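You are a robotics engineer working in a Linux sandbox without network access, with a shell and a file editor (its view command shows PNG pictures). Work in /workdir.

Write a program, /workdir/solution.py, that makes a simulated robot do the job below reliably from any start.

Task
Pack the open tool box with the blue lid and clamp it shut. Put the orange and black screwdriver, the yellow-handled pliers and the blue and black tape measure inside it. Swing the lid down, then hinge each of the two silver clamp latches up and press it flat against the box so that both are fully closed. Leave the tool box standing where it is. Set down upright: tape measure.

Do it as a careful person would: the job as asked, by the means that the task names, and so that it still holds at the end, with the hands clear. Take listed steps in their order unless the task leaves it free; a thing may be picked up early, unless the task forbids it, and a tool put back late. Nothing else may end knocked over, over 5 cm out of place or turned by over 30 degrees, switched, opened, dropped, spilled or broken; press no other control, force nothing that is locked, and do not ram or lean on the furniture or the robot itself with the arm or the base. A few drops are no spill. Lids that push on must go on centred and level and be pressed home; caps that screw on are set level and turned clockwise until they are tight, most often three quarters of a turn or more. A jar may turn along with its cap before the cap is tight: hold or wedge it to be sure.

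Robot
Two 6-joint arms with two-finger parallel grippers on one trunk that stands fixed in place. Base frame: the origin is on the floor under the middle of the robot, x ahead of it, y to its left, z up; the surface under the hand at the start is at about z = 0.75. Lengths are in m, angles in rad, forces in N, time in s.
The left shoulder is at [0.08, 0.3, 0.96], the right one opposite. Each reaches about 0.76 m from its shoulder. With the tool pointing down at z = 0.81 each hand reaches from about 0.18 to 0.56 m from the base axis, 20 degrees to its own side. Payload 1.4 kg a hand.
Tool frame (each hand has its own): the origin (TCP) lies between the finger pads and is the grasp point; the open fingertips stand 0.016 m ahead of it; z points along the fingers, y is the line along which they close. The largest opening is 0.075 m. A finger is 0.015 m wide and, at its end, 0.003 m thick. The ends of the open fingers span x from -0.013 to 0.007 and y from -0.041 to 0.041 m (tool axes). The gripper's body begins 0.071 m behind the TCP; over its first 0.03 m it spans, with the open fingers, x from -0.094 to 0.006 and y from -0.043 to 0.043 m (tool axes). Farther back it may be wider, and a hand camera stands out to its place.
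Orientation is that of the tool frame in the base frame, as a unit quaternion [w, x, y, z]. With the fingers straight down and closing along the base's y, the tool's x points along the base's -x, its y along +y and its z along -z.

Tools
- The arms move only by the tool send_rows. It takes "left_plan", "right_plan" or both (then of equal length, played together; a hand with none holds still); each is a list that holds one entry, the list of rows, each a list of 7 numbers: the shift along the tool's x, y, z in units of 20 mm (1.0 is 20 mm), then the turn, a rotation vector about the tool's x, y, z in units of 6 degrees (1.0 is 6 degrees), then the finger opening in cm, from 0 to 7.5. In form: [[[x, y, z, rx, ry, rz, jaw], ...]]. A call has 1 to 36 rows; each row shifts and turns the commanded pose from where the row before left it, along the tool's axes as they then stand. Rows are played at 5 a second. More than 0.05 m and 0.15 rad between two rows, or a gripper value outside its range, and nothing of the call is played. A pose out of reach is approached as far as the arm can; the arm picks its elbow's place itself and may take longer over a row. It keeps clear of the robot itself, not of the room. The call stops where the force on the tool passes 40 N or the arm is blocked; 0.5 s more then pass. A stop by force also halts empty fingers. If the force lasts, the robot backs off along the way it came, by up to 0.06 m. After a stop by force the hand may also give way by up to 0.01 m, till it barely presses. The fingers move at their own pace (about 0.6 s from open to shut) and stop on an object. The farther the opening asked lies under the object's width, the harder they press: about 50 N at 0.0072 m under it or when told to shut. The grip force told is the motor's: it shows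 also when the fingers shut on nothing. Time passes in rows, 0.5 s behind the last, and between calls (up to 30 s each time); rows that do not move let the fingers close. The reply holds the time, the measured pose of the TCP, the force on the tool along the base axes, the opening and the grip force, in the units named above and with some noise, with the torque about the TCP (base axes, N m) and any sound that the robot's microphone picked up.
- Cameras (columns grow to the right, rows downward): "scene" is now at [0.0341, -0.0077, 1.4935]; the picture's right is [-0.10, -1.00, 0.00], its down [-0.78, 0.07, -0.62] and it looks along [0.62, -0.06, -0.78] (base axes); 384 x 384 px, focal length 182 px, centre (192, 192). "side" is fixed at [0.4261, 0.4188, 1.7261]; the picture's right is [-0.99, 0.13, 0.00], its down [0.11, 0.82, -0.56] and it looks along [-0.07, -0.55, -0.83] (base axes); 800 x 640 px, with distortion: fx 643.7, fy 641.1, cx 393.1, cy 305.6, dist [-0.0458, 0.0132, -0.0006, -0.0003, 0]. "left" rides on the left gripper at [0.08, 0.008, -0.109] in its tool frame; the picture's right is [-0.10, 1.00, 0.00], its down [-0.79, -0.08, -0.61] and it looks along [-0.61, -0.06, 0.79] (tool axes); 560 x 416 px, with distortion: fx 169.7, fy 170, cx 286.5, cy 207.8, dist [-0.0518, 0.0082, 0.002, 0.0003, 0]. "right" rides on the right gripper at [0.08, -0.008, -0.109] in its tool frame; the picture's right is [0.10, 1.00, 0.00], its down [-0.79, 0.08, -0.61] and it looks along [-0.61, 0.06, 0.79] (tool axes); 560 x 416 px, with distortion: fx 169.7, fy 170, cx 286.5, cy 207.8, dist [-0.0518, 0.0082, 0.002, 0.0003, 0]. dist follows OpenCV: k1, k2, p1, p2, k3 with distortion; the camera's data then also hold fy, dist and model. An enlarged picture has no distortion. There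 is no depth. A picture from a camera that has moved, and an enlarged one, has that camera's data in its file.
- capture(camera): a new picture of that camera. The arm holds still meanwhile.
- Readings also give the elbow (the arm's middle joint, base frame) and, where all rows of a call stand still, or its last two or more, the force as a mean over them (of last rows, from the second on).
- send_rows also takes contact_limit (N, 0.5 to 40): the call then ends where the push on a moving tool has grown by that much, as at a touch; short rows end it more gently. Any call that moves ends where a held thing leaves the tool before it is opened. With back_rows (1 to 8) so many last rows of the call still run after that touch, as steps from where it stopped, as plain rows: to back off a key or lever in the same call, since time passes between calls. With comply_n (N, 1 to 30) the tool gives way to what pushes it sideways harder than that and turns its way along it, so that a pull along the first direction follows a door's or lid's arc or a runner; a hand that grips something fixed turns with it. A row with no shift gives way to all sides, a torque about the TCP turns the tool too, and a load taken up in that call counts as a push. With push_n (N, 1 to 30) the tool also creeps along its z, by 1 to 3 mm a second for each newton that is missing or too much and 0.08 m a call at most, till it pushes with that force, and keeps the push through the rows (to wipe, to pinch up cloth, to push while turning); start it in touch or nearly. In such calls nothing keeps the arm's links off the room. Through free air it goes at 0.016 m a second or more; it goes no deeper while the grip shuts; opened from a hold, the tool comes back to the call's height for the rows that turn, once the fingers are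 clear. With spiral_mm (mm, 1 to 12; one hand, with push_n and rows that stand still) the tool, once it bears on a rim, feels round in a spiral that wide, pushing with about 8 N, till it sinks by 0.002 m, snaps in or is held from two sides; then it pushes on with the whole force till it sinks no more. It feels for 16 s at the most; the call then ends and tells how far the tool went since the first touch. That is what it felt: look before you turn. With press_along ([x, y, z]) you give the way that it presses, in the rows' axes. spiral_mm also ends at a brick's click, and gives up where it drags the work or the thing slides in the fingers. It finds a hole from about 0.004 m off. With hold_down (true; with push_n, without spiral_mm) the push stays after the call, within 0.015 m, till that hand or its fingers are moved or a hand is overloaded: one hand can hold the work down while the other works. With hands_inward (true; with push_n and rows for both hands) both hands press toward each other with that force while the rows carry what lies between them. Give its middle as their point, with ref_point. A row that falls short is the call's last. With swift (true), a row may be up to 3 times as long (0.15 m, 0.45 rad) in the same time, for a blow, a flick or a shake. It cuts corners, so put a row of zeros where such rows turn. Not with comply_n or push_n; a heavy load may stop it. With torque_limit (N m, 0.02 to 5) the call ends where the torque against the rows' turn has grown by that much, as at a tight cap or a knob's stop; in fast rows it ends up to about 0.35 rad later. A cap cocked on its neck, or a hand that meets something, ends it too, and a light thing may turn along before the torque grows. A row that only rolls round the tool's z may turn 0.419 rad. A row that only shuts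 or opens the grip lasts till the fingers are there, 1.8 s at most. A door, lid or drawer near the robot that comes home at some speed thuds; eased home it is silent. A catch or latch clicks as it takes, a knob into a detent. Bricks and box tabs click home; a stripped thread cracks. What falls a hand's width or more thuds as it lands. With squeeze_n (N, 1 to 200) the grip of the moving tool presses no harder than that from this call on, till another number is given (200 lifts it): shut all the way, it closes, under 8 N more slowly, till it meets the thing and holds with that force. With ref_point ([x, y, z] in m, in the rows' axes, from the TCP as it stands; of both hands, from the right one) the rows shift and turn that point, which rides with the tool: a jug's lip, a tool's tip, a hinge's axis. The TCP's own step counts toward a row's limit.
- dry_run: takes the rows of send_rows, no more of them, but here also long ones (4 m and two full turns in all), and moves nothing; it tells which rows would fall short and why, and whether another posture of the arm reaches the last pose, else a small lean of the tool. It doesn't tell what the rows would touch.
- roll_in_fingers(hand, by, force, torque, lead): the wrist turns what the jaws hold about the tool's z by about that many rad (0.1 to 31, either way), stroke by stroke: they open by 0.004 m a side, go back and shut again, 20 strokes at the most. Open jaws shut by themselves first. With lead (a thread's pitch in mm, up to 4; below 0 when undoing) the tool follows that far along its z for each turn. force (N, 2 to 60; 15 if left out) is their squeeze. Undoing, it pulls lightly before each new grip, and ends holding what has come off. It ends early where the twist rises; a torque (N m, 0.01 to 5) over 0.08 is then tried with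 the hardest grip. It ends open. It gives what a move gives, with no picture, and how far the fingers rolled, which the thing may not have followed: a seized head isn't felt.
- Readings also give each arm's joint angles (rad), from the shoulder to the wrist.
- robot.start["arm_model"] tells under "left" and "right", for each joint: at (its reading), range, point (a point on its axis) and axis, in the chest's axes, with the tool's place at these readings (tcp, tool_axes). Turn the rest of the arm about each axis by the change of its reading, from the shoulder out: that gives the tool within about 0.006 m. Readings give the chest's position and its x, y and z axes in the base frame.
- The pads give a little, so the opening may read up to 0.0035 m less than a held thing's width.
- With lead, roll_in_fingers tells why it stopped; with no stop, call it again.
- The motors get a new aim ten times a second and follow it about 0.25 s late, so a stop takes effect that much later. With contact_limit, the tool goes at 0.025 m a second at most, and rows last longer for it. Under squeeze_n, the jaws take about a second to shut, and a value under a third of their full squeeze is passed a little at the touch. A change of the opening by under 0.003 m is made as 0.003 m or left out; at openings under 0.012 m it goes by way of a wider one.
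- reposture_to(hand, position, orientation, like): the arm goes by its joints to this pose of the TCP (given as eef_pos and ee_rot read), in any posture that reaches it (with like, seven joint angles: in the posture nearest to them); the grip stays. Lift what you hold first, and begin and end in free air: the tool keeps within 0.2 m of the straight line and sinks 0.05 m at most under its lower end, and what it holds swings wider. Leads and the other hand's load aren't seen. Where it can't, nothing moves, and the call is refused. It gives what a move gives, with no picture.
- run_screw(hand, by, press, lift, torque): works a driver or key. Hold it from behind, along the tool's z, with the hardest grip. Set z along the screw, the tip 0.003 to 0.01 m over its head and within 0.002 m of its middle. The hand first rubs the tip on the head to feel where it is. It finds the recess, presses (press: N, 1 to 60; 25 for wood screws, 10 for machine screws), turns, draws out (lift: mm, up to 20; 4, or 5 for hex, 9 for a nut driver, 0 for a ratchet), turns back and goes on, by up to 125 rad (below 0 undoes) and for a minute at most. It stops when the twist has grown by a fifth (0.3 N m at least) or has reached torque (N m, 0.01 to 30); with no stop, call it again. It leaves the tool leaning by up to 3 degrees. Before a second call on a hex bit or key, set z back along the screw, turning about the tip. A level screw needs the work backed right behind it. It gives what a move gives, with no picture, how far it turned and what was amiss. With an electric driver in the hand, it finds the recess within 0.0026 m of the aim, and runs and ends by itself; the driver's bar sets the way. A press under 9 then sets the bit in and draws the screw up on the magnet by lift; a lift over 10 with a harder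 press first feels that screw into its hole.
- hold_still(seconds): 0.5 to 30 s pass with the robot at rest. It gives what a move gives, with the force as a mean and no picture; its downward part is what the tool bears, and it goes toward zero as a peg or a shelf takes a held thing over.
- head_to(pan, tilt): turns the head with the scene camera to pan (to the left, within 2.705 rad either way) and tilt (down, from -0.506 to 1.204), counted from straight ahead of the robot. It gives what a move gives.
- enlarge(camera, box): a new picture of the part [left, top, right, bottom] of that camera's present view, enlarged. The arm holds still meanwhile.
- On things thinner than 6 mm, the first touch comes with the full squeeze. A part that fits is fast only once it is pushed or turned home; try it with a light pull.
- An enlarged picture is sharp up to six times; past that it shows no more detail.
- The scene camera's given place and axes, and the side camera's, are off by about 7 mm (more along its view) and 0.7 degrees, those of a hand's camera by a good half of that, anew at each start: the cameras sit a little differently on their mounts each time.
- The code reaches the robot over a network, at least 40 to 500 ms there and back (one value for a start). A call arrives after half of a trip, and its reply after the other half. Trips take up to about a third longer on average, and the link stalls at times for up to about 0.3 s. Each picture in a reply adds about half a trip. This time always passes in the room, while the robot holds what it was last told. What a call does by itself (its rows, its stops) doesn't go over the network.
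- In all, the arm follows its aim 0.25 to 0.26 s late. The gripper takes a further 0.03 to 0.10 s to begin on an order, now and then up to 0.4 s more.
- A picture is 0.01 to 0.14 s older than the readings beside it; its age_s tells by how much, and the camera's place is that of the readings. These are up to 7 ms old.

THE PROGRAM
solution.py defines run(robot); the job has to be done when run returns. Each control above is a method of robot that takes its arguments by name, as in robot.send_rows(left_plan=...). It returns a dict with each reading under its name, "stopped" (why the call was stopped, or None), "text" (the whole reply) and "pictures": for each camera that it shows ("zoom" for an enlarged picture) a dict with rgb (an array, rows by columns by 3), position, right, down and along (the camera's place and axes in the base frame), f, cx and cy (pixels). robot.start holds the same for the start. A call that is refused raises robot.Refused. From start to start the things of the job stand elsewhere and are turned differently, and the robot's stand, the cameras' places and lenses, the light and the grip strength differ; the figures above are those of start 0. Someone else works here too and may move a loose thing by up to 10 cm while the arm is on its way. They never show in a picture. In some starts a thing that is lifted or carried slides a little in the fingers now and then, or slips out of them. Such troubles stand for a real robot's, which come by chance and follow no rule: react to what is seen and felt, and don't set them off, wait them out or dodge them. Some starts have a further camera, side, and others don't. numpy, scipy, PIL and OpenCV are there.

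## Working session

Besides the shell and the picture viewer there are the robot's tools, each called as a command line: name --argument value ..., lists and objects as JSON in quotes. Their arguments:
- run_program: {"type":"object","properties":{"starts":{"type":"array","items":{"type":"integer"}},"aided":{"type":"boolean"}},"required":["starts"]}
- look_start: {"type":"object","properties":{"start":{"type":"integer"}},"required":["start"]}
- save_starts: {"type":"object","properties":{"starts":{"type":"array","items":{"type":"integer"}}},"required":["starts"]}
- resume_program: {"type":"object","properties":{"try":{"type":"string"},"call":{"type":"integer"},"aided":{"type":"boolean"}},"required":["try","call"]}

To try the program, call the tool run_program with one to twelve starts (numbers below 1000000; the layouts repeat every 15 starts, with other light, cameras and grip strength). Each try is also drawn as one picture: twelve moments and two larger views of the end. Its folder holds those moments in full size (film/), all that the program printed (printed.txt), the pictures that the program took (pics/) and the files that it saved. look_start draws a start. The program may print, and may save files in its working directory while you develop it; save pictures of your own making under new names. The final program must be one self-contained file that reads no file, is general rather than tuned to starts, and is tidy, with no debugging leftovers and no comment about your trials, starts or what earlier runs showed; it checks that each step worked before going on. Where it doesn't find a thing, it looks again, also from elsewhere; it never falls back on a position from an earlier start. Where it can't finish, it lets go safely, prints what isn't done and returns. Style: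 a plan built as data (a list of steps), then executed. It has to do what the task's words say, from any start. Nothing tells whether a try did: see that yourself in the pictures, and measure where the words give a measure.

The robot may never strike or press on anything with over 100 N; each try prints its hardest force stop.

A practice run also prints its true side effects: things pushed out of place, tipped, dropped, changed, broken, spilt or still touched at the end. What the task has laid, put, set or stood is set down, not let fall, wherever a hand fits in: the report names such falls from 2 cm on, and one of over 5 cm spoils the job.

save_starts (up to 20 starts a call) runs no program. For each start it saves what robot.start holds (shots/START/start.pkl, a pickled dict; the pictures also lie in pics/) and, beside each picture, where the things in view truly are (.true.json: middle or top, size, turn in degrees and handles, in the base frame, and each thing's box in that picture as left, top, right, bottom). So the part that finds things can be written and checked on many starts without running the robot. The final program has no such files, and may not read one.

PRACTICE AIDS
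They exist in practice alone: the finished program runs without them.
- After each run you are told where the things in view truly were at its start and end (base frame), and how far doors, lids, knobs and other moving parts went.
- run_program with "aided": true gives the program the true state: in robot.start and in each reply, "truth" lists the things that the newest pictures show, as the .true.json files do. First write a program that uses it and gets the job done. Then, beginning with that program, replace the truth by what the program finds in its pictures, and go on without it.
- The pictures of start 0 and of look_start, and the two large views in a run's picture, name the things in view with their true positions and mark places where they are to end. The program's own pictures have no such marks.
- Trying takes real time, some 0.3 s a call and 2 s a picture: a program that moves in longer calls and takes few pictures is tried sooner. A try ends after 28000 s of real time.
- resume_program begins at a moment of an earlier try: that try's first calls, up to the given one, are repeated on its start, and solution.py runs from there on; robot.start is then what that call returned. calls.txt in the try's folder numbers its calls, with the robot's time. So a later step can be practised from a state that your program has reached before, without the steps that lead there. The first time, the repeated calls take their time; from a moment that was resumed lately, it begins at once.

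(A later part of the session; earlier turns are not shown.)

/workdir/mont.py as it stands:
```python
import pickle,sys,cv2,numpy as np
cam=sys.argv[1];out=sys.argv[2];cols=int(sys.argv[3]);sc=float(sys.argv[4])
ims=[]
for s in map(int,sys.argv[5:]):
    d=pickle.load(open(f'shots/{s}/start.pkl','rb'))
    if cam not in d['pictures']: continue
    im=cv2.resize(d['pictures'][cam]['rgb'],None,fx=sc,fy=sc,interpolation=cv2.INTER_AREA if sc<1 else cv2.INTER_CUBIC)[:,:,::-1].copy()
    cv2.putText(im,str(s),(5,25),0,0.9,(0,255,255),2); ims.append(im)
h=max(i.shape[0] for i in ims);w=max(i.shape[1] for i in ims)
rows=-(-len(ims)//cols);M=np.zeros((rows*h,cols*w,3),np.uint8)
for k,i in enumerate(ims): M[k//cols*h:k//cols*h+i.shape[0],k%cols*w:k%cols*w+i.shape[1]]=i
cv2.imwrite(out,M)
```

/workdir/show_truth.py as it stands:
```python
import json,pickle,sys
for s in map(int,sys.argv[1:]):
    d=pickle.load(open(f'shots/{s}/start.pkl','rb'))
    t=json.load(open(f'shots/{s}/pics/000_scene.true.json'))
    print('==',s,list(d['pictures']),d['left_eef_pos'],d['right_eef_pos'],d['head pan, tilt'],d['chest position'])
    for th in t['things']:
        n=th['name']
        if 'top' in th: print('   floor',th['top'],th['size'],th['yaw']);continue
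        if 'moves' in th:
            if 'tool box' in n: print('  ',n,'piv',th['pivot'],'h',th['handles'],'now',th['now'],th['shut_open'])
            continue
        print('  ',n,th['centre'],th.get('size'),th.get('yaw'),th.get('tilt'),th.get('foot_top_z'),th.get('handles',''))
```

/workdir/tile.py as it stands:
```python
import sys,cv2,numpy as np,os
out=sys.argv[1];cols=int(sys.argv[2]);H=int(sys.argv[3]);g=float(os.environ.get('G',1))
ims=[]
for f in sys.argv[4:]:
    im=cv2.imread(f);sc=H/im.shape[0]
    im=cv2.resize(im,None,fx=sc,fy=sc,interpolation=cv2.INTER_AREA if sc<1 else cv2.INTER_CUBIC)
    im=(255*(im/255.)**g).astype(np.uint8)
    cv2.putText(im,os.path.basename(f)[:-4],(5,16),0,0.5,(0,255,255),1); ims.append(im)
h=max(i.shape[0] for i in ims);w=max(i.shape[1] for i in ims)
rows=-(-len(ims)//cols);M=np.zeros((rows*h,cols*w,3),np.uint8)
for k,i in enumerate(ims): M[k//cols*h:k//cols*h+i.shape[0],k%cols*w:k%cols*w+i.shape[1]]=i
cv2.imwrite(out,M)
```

View /workdir/v/a.png

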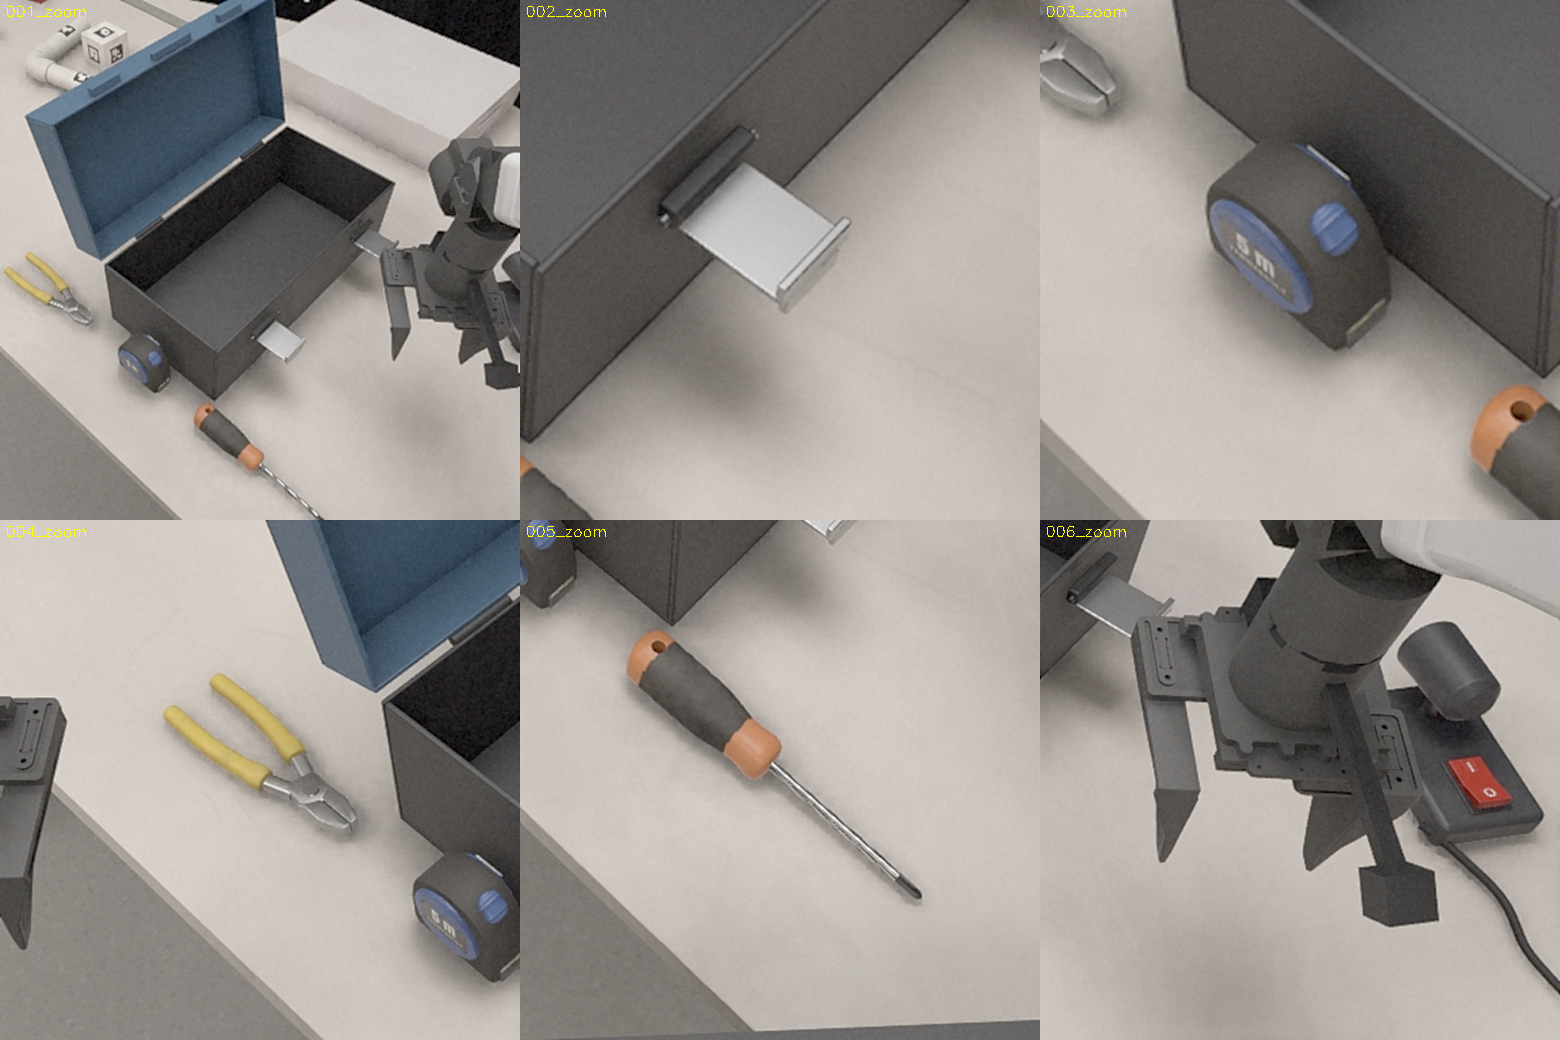

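View /workdir/v/b.png

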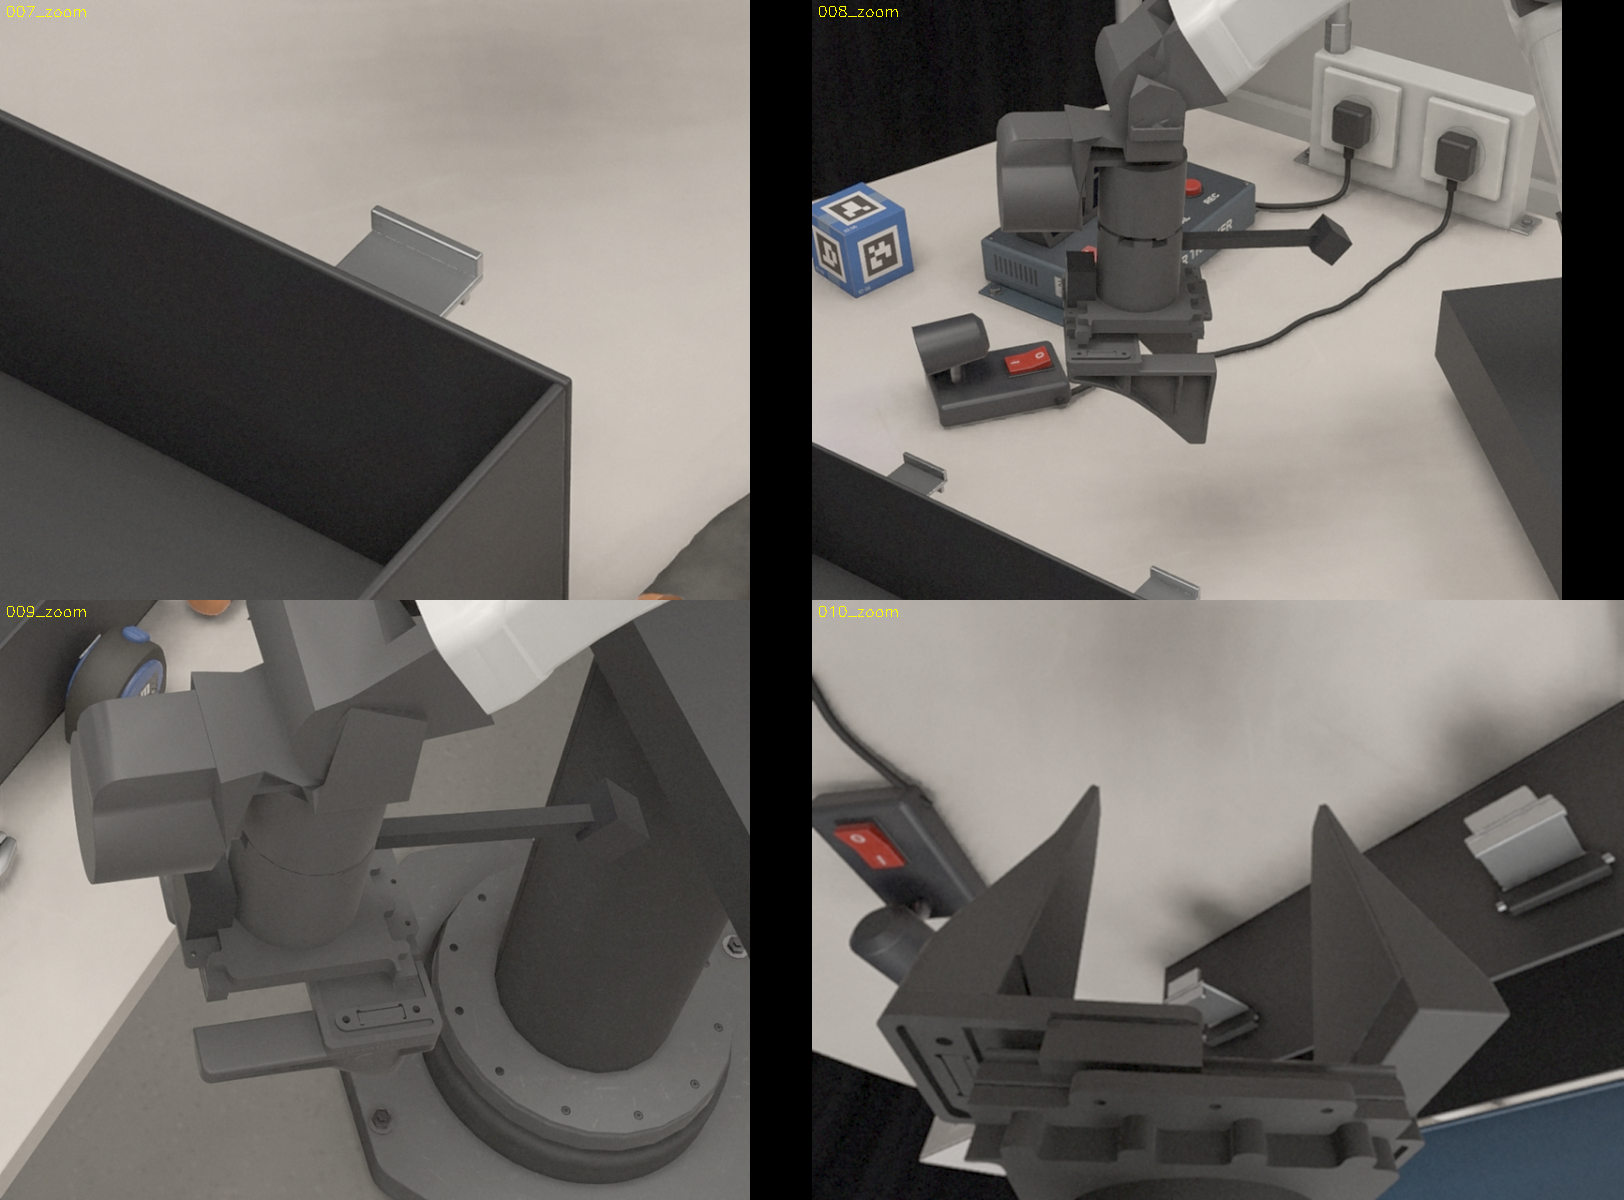

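```bash
cd /workdir; mkdir -p src; cat > src/base.py <<'E'
import numpy as np, cv2, pickle
from scipy.spatial.transform import Rotation as Rot
UP=np.array([0,0,1.])
def unit(v): v=np.asarray(v,float); return v/np.linalg.norm(v)
def rot(v): return Rot.from_rotvec(v).as_matrix()
def rotvec(R): return Rot.from_matrix(R).as_rotvec()
def wrap(a): return (a+np.pi)%(2*np.pi)-np.pi
def frame(z,x):
    z=unit(z); x=unit(np.asarray(x,float)-z*(z@x)); return np.column_stack([x,np.cross(z,x),z])
class Kin:
    def __init__(s,m,chest):
        pt=np.array(m['point'])+chest; ax=np.array(m['axis']); R0=np.array(m['tool_axes']).T; tcp=np.array(m['tcp'])+chest
        s.base=pt[0]; s.off=np.hypot(*(pt[1]-pt[0])[:2]); s.h=pt[1][2]
        s.l1=np.linalg.norm(pt[3]-pt[1]); s.l2=np.linalg.norm(pt[4]-pt[3])
        W=pt[6]+ax[6]*((pt[5]-pt[6])@ax[6]); s.w=R0.T@(W-tcp); s.l3=np.linalg.norm(pt[4]-W)
        k=[0,1,3,4,5,6]; s.lim=np.array(m['range'])[k]
        s.sign=np.array([ax[0][2],-1,-1,-1,ax[5][0],-ax[6][2]]).round()
        s.zero=np.array(m['at'])[k]-s.sign*s.solve(tcp,R0)[0]
    def solve(s,p,R):
        W=p+R@s.w; az=np.arctan2(*(W-s.base)[1::-1]); er=np.array([np.cos(az),np.sin(az),0]); n=np.cross(UP,er)
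        z=R[:,2]; yaw=np.arcsin(np.clip(z@n,-1,1)); d=unit(z-(z@n)*n); P=W-s.l3*d
        S=np.array([*(s.base+s.off*er)[:2],s.h]); r,h=(P-S)@er,P[2]-s.h; D=np.hypot(r,h)
        a=np.arctan2(h,r)+np.arccos(np.clip((s.l1**2+D*D-s.l2**2)/(2*s.l1*D),-1,1))
        b=np.arctan2(h-s.l1*np.sin(a),r-s.l1*np.cos(a)); c=np.arctan2(d[2],d@er); x0=np.cross(n,d)
        roll=np.arctan2(np.cross(z,x0)@R[:,0],x0@R[:,0])
        E=S+s.l1*(np.cos(a)*er+np.sin(a)*UP)
        return np.array([az,a,wrap(b-a),wrap(c-b),yaw,roll]),s.l1+s.l2-D,(S,E,P,W,x0)
    def joints(s,p,R):
        a,slack,_=s.solve(p,R); return s.zero+s.sign*a,slack
    def margin(s,p,R):
        q,slack=s.joints(p,R); return min((q-s.lim[:,0]).min(),(s.lim[:,1]-q).min(),slack*10)
class Arm:
    def __init__(s,rig,side):
        s.rig=rig; s.side=side; s.kin=Kin(rig.model[side],rig.chest); s.aim=s.pose; s.jaw=s.opening
    def rd(s,k): return s.rig.state[s.side+'_'+k]
    @property
    def pose(s):
        w,x,y,z=s.rd('ee_rot'); return np.array(s.rd('eef_pos'),float),Rot.from_quat([x,y,z,w]).as_matrix()
    @property
    def opening(s): return float(s.rd('opening'))
    def rows(s,poses,step=0.03,turn=0.12):
        p,R=s.aim; rows=[]
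        for q,Q in poses:
            rv=rotvec(R.T@Q); n=max(1,int(np.ceil(max(np.linalg.norm(q-p)/step,np.linalg.norm(rv)/turn))))
            d=(q-p)/n
            for i in range(n):
                rows.append([*(R.T@d/0.02),*(rv/n/np.radians(6)),s.jaw*100]); R=R@rot(rv/n)
            p=q
        return [[float(v) for v in r] for r in rows]
    def go(s,*poses,step=0.03,turn=0.12,jaw=None,still=0,**kw):
        if jaw is not None: s.jaw=jaw
        rows=s.rows(poses,step,turn)+[[0,0,0,0,0,0,s.jaw*100]]*still
        for i in range(0,len(rows),36):
            r=s.rig.call('send_rows',**{s.side+'_plan':[rows[i:i+36]]},**kw)
            if r['stopped']: s.aim=s.pose; print('  STOP',r['stopped']); return r
        if poses: s.aim=poses[-1]
        return r
    def tell(s,tag=''):
        p,R=s.pose
        print(tag,s.side,'p',p.round(4),'err mm',((p-s.aim[0])*1e3).round(1),'deg',np.degrees(rotvec(R@s.aim[1].T)).round(1),'F',s.rd('ft_force'),'jaw',s.opening,s.rd('grasp_force'),[l for l in s.rig.last['text'].split('\n') if not l.startswith(('left_','right_','chest','head','clock'))])
class Rig:
    def __init__(s,robot):
        s.robot=robot; s.state=dict(robot.start); s.last=robot.start; s.log=[]; s.n=0
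        s.model=robot.start.get('arm_model') or MODEL; s.chest=np.array(s.state['chest position'])
        s.left=Arm(s,'left'); s.right=Arm(s,'right')
    def call(s,name,**kw):
        r=getattr(s.robot,name)(**kw); s.state.update(r); s.last=r; s.n+=1
        return r
    def snap(s,tag,cam,box=None):
        r=s.call('capture',camera=cam) if box is None else s.call('enlarge',camera=cam,box=[float(b) for b in box])
        pic=next(iter(r['pictures'].values()))
        pickle.dump(dict(pic=pic,state={k:v for k,v in s.state.items() if k!='pictures'}),open(tag+'.pkl','wb'))
        cv2.imwrite(tag+'.png',pic['rgb'][:,:,::-1]); return pic
    def zoom(s,tag,cam,P,r):
        c=s.views[cam]; d=np.array(P)-c['position']; z=d@c['along']; u=c['cx']+c['f']*(d@c['right'])/z; v=c['cy']+c['f']*(d@c['down'])/z
        h=r*c['f']/z; H,W=c['rgb'].shape[:2]; w=h*W/H; u=np.clip(u,w,W-w); v=np.clip(v,h,H-h)
        return s.snap(tag,cam,[u-w,v-h,u+w,v+h])
    def truth(s):
        t=s.state['truth']; t=t['things'] if isinstance(t,dict) else t
        return {x['name']+('F' if 'top' in x else ''):x for x in t}
np.set_printoptions(suppress=True,linewidth=200)
E
python3 - <<'E'
import pickle
d=pickle.load(open('/workdir/shots/0/start.pkl','rb'))
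open('/workdir/src/base.py','a').write('MODEL='+repr(d['arm_model'])+'\n')
E
cat > src/e1.py <<'E'
def run(robot):
    g=Rig(robot); g.views=dict(robot.start['pictures']); L,R=g.left,g.right
    for a in(L,R): print(a.kin.joints(*a.pose),a.rd('joint angles'),a.kin.w,a.kin.l1,a.kin.l2,a.kin.l3)
    p0,R0=L.aim
    L.go((p0+[0,0,.1],R0)); L.tell('up')
    for i in range(2): L.go(still=2); L.tell('zero')
    L.go((p0,R0)); L.tell('down')
    for i in range(3): L.go((L.aim[0]+[0,0,.002],R0)); L.tell('+2')
    for i in range(3): L.go((L.aim[0]+[0,.003,0],R0)); L.tell('y+3')
    L.go((p0+[0,0,.1],R0)); L.tell('up')
    cam=g.views['scene']['position']
    P=np.array([0.45,0.2,1.03])
    look=unit(P+[-0.03,0,0.03]-cam)
    z=unit(np.array([1,0,0.])-look*look[0])
    for nm,x,j in(('a',look,.075),('b',look,0.),('c',np.cross(z,look),0.)):
        Q=frame(z,x); print(L.kin.joints(P,Q),L.kin.margin(P,Q))
        if L.kin.margin(P,Q)<0: Q=frame(z,-x)
        L.go((P,Q),jaw=j,still=3); L.tell(nm); print(L.kin.joints(*L.pose),L.rd('joint angles'))
        g.zoom('g'+nm,'scene',P-0.09*z,0.15)
        g.zoom('t'+nm,'scene',P-0.03*z,0.075)
        g.zoom('s'+nm,'side',P-0.09*z,0.15)
        g.snap('h'+nm,'left',[140,100,420,308])
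E
cat src/base.py src/e1.py > solution.py
```

```text
(no output)
```

run_program --starts '[6]' --aided true

```text
start 6: the program crashed; ended at 0 s after 1 calls; force stops 0; side effects: none; picture: runs/004_start6/film.png
truly, at the start (base frame, m): cross screwdriver middle [0.212, -0.141, 0.765], turned -135.0 degrees; tool box top [0.516, -0.163, 0.754], turned -45.0 degrees; pliers middle [0.489, 0.146, 0.758], turned -135.0 degrees; tape measure middle [0.353, 0.001, 0.783], turned -135.0 degrees; tool box lid middle [0.636, -0.043, 0.965], turned to 105.0 degrees (shut 0.0, open 105.0); left tool box latch middle [0.341, -0.179, 0.832], turned to 90.0 degrees (shut 0.0, open 90.0); right tool box latch middle [0.5, -0.337, 0.832], turned to 90.0 degrees (shut 0.0, open 90.0); tool box middle [0.513, -0.166, 0.811], turned -45.0 degrees; violet test lamp middle [0.425, -0.546, 0.792], turned 97.0 degrees; test lamp switch middle [0.393, -0.55, 0.779], turned to 7.0 degrees (shut -7.0, open 7.0); tracker power switch middle [0.315, -0.668, 0.8], turned to -7.0 degrees (shut -7.0, open 7.0); violet test lamp cord middle [0.145, -0.615, 0.756]; log key middle [0.279, -0.704, 0.798], slid to -0.0 (shut 0.0, open 0.005)
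truly, at the end (base frame, m): cross screwdriver middle [0.212, -0.141, 0.765], turned -135.0 degrees; tool box top [0.516, -0.163, 0.754], turned -45.0 degrees; pliers middle [0.489, 0.146, 0.758], turned -135.0 degrees; tape measure middle [0.353, 0.001, 0.783], turned -135.0 degrees; tool box lid middle [0.636, -0.043, 0.965], turned to 105.0 degrees (shut 0.0, open 105.0); left tool box latch middle [0.341, -0.179, 0.832], turned to 90.0 degrees (shut 0.0, open 90.0); right tool box latch middle [0.5, -0.337, 0.832], turned to 90.0 degrees (shut 0.0, open 90.0); tool box middle [0.513, -0.166, 0.811], turned -45.0 degrees; violet test lamp middle [0.425, -0.546, 0.792], turned 97.0 degrees; test lamp switch middle [0.393, -0.55, 0.779], turned to 7.0 degrees (shut -7.0, open 7.0); tracker power switch middle [0.315, -0.668, 0.8], turned to -7.0 degrees (shut -7.0, open 7.0); violet test lamp cord middle [0.145, -0.615, 0.756]; log key middle [0.279, -0.704, 0.798], slid to -0.0 (shut 0.0, open 0.005)
truly, parts that move: tool box lid turns from 0 (shut) to 105 (open) degrees: 105 at the start, 105 to 105 on the way, 105 at the end; left tool box latch turns from 0 (shut) to 90 (open) degrees: 90 at the start, 90 to 90 on the way, 90 at the end; right tool box latch turns from 0 (shut) to 90 (open) degrees: 90 at the start, 90 to 90 on the way, 90 at the end; test lamp switch turns from -7 (shut) to 7 (open) degrees: 7 at the start, 7 to 7 on the way, 7 at the end; tracker power switch turns from -7 (shut) to 7 (open) degrees: -7 at the start, -7 to -7 on the way, -7 at the end; log key slides from 0 (shut) to 5 (open) mm: -0 at the start, -0 to -0 on the way, -0 at the end
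(array([ 0.00013426,  0.46498048,  1.62352814,  1.04510108,  1.57866918, -0.00396812]), np.float64(0.11862410414792307)) [0.0, 0.464, 0.0, 1.625, 1.044, 1.578, -0.003] [-0.04400904 -0.00002599 -0.16630294] 0.26403495980646197 0.25227645550070665 0.07403649278388304
(array([-0.00518154,  0.46843165,  1.62557936,  1.03955584,  1.57870826, -0.00323367]), np.float64(0.11889781218974699)) [-0.005, 0.468, 0.0, 1.627, 1.038, 1.578, -0.003] [-0.04404932 -0.00005514 -0.16623055] 0.2639925377733242 0.25225538646379786 0.0740225127939878
Traceback (most recent call last):
  File "solution.py", line 87, in run
    L.go((p0+[0,0,.1],R0)); L.tell('up')
    ~~~~^^^^^^^^^^^^^^^^^^
  File "solution.py", line 54, in go
    r=s.rig.call('send_rows',**{s.side+'_plan':[rows[i:i+36]]},**kw)
  File "solution.py", line 67, in call
    r=getattr(s.robot,name)(**kw); s.state.update(r); s.last=r; s.n+=1
Refused: 7.51 is not a number from 0 to 7.5
```

```bash
cd /workdir; sed -i 's/s.jaw=s.opening$/s.jaw=min(s.opening,0.075)/' src/base.py; cat src/base.py src/e1.py > solution.py
```

```text
(no output)
```

run_program --starts '[6]' --aided true

```text
start 6: the program ran to its end; ended at 30 s after 26 calls; force stops 0; side effects: none; picture: runs/005_start6/film.png
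truly, at the start (base frame, m): cross screwdriver middle [0.212, -0.141, 0.765], turned -135.0 degrees; tool box top [0.516, -0.163, 0.754], turned -45.0 degrees; pliers middle [0.489, 0.146, 0.758], turned -135.0 degrees; tape measure middle [0.353, 0.001, 0.783], turned -135.0 degrees; tool box lid middle [0.636, -0.043, 0.965], turned to 105.0 degrees (shut 0.0, open 105.0); left tool box latch middle [0.341, -0.179, 0.832], turned to 90.0 degrees (shut 0.0, open 90.0); right tool box latch middle [0.5, -0.337, 0.832], turned to 90.0 degrees (shut 0.0, open 90.0); tool box middle [0.513, -0.166, 0.811], turned -45.0 degrees; violet test lamp middle [0.425, -0.546, 0.792], turned 97.0 degrees; test lamp switch middle [0.393, -0.55, 0.779], turned to 7.0 degrees (shut -7.0, open 7.0); tracker power switch middle [0.315, -0.668, 0.8], turned to -7.0 degrees (shut -7.0, open 7.0); violet test lamp cord middle [0.145, -0.615, 0.756]; log key middle [0.279, -0.704, 0.798], slid to -0.0 (shut 0.0, open 0.005)
truly, at the end (base frame, m): cross screwdriver middle [0.212, -0.141, 0.765], turned -135.0 degrees; tool box top [0.516, -0.163, 0.754], turned -45.0 degrees; pliers middle [0.489, 0.146, 0.758], turned -135.0 degrees; tape measure middle [0.353, 0.001, 0.783], turned -135.0 degrees; tool box lid middle [0.636, -0.043, 0.965], turned to 105.0 degrees (shut 0.0, open 105.0); left tool box latch middle [0.341, -0.179, 0.832], turned to 90.0 degrees (shut 0.0, open 90.0); right tool box latch middle [0.5, -0.337, 0.832], turned to 90.0 degrees (shut 0.0, open 90.0); tool box middle [0.513, -0.166, 0.811], turned -45.0 degrees; violet test lamp middle [0.425, -0.546, 0.792], turned 97.0 degrees; test lamp switch middle [0.393, -0.55, 0.779], turned to 7.0 degrees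 (shut -7.0, open 7.0); tracker power switch middle [0.315, -0.668, 0.8], turned to -7.0 degrees (shut -7.0, open 7.0); violet test lamp cord middle [0.145, -0.615, 0.756]; log key middle [0.279, -0.704, 0.798], slid to -0.0 (shut 0.0, open 0.005)
truly, parts that move: tool box lid turns from 0 (shut) to 105 (open) degrees: 105 at the start, 105 to 105 on the way, 105 at the end; left tool box latch turns from 0 (shut) to 90 (open) degrees: 90 at the start, 90 to 90 on the way, 90 at the end; right tool box latch turns from 0 (shut) to 90 (open) degrees: 90 at the start, 90 to 90 on the way, 90 at the end; test lamp switch turns from -7 (shut) to 7 (open) degrees: 7 at the start, 7 to 7 on the way, 7 at the end; tracker power switch turns from -7 (shut) to 7 (open) degrees: -7 at the start, -7 to -7 on the way, -7 at the end; log key slides from 0 (shut) to 5 (open) mm: -0 at the start, -0 to -0 on the way, -0 at the end
38] err mm [0.3 0.2 1.6] deg [-0.  -0.2 -0. ] F [-1.2, -0.7, -0.7] jaw 0.0751 0.1 ["left joints allow a turn about the tool's z of: [2.094, -2.094]"]
y+3 left p [0.3995 0.3033 0.8936] err mm [ 0.7 -1.3  1.4] deg [-0.  -0.2 -0. ] F [-2.1, 0.0, -1.0] jaw 0.0751 0.0 ["left joints allow a turn about the tool's z of: [2.094, -2.094]"]
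y+3 left p [0.3994 0.3066 0.8933] err mm [ 0.6 -1.   1.1] deg [-0.  -0.2  0.1] F [-2.2, -0.8, -0.4] jaw 0.0751 0.1 ["left joints allow a turn about the tool's z of: [2.094, -2.094]"]
y+3 left p [0.3995 0.3096 0.8934] err mm [ 0.7 -1.   1.2] deg [-0.  -0.2  0.1] F [-0.7, -1.4, -0.1] jaw 0.0751 0.0 ["left joints allow a turn about the tool's z of: [2.094, -2.094]"]
up left p [0.3983 0.3026 0.9818] err mm [-0.5  1.  -4.4] deg [0.  0.6 0. ] F [-1.9, -0.2, -2.4] jaw 0.0751 0.0 ["left joints allow a turn about the tool's z of: [2.094, -2.094]"]
(array([ 0.28801839,  0.62609891,  2.72025475, -2.39154233,  1.52832092, -0.51959966]), np.float64(0.3483181947545396)) -0.8556523333229957
a left p [0.4334 0.2334 1.0214] err mm [-16.6  33.4  -8.6] deg [ 47.8   3.8 -21. ] F [0.0, 0.5, 2.5] jaw 0.0751 0.0 ['left hand out of reach, approached as far as the arm can: row 16 (row 16: joint 6 at its end (1 is at the shoulder); short by 0.002 m and 0.07 rad)', "left joints allow a turn about the tool's z of: [4.014, 0.0]"]
(array([-0.28755692,  0.38666874,  2.44549584, -1.38713672,  0.3303527 ,  2.06090149]), np.float64(0.2831522295787927)) [-0.288, 0.386, 0.0, 2.445, -1.382, 0.33, 2.056]
(array([ 0.28801839,  0.62609891,  2.72025475, -2.39154233,  1.52832092, -0.51959966]), np.float64(0.3483181947545396)) -0.8556523333229957
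b left p [0.4337 0.2333 1.0184] err mm [-16.3  33.3 -11.6] deg [ 47.5   4.3 -21.3] F [0.0, 0.3, 1.8] jaw 0.0 38.4 ["left joints allow a turn about the tool's z of: [4.014, 0.0]"]
(array([-0.28698293,  0.39470054,  2.44701579, -1.38558457,  0.33093697,  2.06146809]), np.float64(0.28350194701563725)) [-0.288, 0.396, 0.0, 2.447, -1.386, 0.33, 2.061]
(array([ 0.34654717,  0.89778026,  2.51659274, -2.45893706,  1.5761064 , -2.12420092]), np.float64(0.2996492818812727)) -0.9230470576480225
c left p [0.4351 0.2343 1.0142] err mm [-14.9  34.3 -15.8] deg [ 46.8   5.6 -21.8] F [2.2, 1.7, -0.1] jaw 0.0 38.1 ["left joints allow a turn about the tool's z of: [2.443, -1.571]"]
(array([-0.26925306,  0.11954243,  2.47930003, -1.11404406,  0.35103447,  0.4887418 ]), np.float64(0.29096106708167147)) [-0.271, 0.119, 0.0, 2.478, -1.11, 0.349, 0.487]
```

```bash
cd /workdir; head -14 runs/005_start6/printed.txt | cut -c1-130; ls runs/005_start6; P=runs/005_start6; G=0.6 python3 tile.py v/a.png 3 500 $P/g[abc].png $P/s[abc].png
```

```text
(array([ 0.00013426,  0.46498048,  1.62352814,  1.04510108,  1.57866918, -0.00396812]), np.float64(0.11862410414792307)) [0.0, 0.4
(array([-0.00518154,  0.46843165,  1.62557936,  1.03955584,  1.57870826, -0.00323367]), np.float64(0.11889781218974699)) [-0.005, 
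up left p [0.4    0.3019 0.9823] err mm [ 1.2  0.3 -3.9] deg [0.  0.6 0. ] F [-3.8, 0.4, -2.5] jaw 0.0751 0.1 ["left joints allow 
zero left p [0.4001 0.3018 0.9824] err mm [ 1.3  0.2 -3.8] deg [0.  0.5 0. ] F [-1.9, 0.8, -3.0] jaw 0.0751 0.1 ["left joints allo
zero left p [0.4002 0.3018 0.9825] err mm [ 1.4  0.2 -3.7] deg [0.  0.5 0. ] F [-2.1, 0.0, -1.7] jaw 0.0751 0.1 ["left joints allo
down left p [0.4023 0.3023 0.8929] err mm [3.5 0.7 6.7] deg [-0.  -0.9  0.1] F [0.2, 0.1, 2.0] jaw 0.0751 0.0 ["left joints allow 
+2 left p [0.4021 0.3019 0.8928] err mm [3.3 0.3 4.6] deg [-0.  -0.8 -0. ] F [0.5, 0.2, 1.2] jaw 0.0751 0.1 ["left joints allow a 
+2 left p [0.4016 0.3016 0.8929] err mm [2.8 0.  2.7] deg [-0.  -0.7 -0. ] F [-3.3, 0.5, -0.8] jaw 0.0751 0.0 ["left joints allow 
+2 left p [0.3991 0.3018 0.8938] err mm [0.3 0.2 1.6] deg [-0.  -0.2 -0. ] F [-1.2, -0.7, -0.7] jaw 0.0751 0.1 ["left joints allow
y+3 left p [0.3995 0.3033 0.8936] err mm [ 0.7 -1.3  1.4] deg [-0.  -0.2 -0. ] F [-2.1, 0.0, -1.0] jaw 0.0751 0.0 ["left joints al
y+3 left p [0.3994 0.3066 0.8933] err mm [ 0.6 -1.   1.1] deg [-0.  -0.2  0.1] F [-2.2, -0.8, -0.4] jaw 0.0751 0.1 ["left joints a
y+3 left p [0.3995 0.3096 0.8934] err mm [ 0.7 -1.   1.2] deg [-0.  -0.2  0.1] F [-0.7, -1.4, -0.1] jaw 0.0751 0.0 ["left joints a
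up left p [0.3983 0.3026 0.9818] err mm [-0.5  1.  -4.4] deg [0.  0.6 0. ] F [-1.9, -0.2, -2.4] jaw 0.0751 0.0 ["left joints allow
(array([ 0.28801839,  0.62609891,  2.72025475, -2.39154233,  1.52832092, -0.51959966]), np.float64(0.3483181947545396)) -0.8556523
calls.txt
film
film.png
ga.pkl
ga.png
gb.pkl
gb.png
gc.pkl
gc.png
ha.pkl
ha.png
hb.pkl
hb.png
hc.pkl
hc.png
pics
printed.txt
sa.pkl
sa.png
sb.pkl
sb.png
sc.pkl
sc.png
solution.py
ta.pkl
ta.png
tb.pkl
tb.png
tc.pkl
tc.png
```

View /workdir/v/a.png

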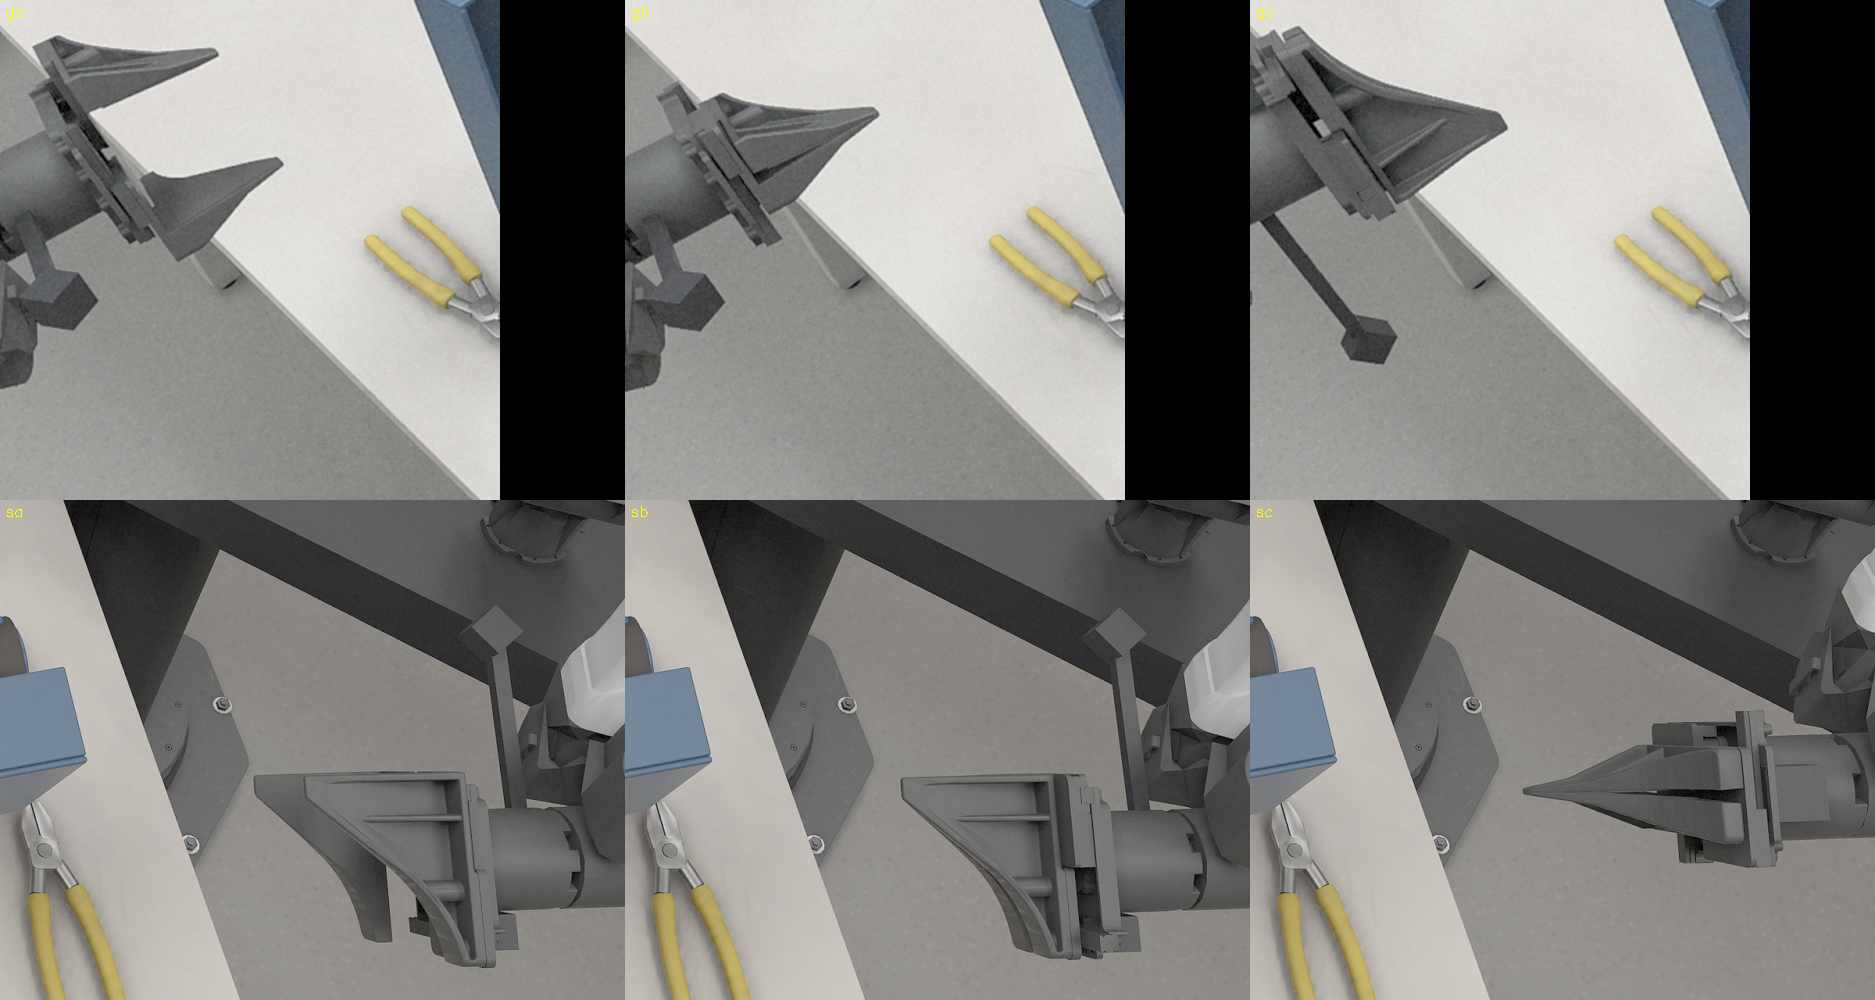

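```bash
cd /workdir; cat > ov.py <<'E'
import pickle,cv2,numpy as np
from scipy.spatial.transform import Rotation as Rot
def load(f): 
    d=pickle.load(open(f,'rb')); return d['pic'],d['state']
def pose(st,side):
    w,x,y,z=st[side+'_ee_rot']; return np.array(st[side+'_eef_pos']),Rot.from_quat([x,y,z,w]).as_matrix()
def proj(c,P):
    d=np.atleast_2d(P)-c['position']; z=d@c['along']; x=d@c['right']/z; y=d@c['down']/z
    if 'dist' in c:
        k1,k2,p1,p2,k3=c['dist']; r2=x*x+y*y; g=1+k1*r2+k2*r2*r2
        x,y=x*g+2*p1*x*y+p2*(r2+2*x*x),y*g+p1*(r2+2*y*y)+2*p2*x*y
    return np.c_[c['cx']+c['f']*x,c['cy']+c.get('fy',c['f'])*y]
def show(c,k=1,g=0.6): return cv2.resize((255*(c['rgb'][:,:,::-1]/255.)**g).astype(np.uint8),None,fx=k,fy=k,interpolation=cv2.INTER_CUBIC)
def line(im,c,A,B,k=1,col=(0,255,255)):
    P=proj(c,np.linspace(A,B,12))*k-0.5
    cv2.polylines(im,[np.int32(P*16)],False,col,1,cv2.LINE_AA,4)
E
python3 - <<'E'
import sys; sys.path.insert(0,'/workdir')
from ov import *
out=[]
for n,ax in(('sb',0),('sc',1)):
    c,st=load(f'/workdir/runs/005_start6/{n}.pkl'); p,R=pose(st,'left'); im=show(c,1.2)
    print(R.T@(p-c['position']))
    for a in np.arange(-.1,.1001,.02):
        e=np.zeros(3);e[ax]=a; line(im,c,p+R@(e+[0,0,-.2]),p+R@(e+[0,0,.02]),1.2,(0,0,255) if abs(a)<1e-6 else (0,200,200))
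    for z in np.arange(-.2,.0201,.02):
        e=np.zeros(3);e[ax]=.1; line(im,c,p+R@(e+[0,0,z]),p+R@(-e+[0,0,z]),1.2,(0,0,255) if abs(z)<1e-6 else (0,200,200))
    out.append(im)
cv2.imwrite('/workdir/v/a.png',np.hstack(out))
E
```

```text
[ 0.02075964  0.77704308 -0.31588065]
[ 0.78229558  0.00431358 -0.31152796]
```

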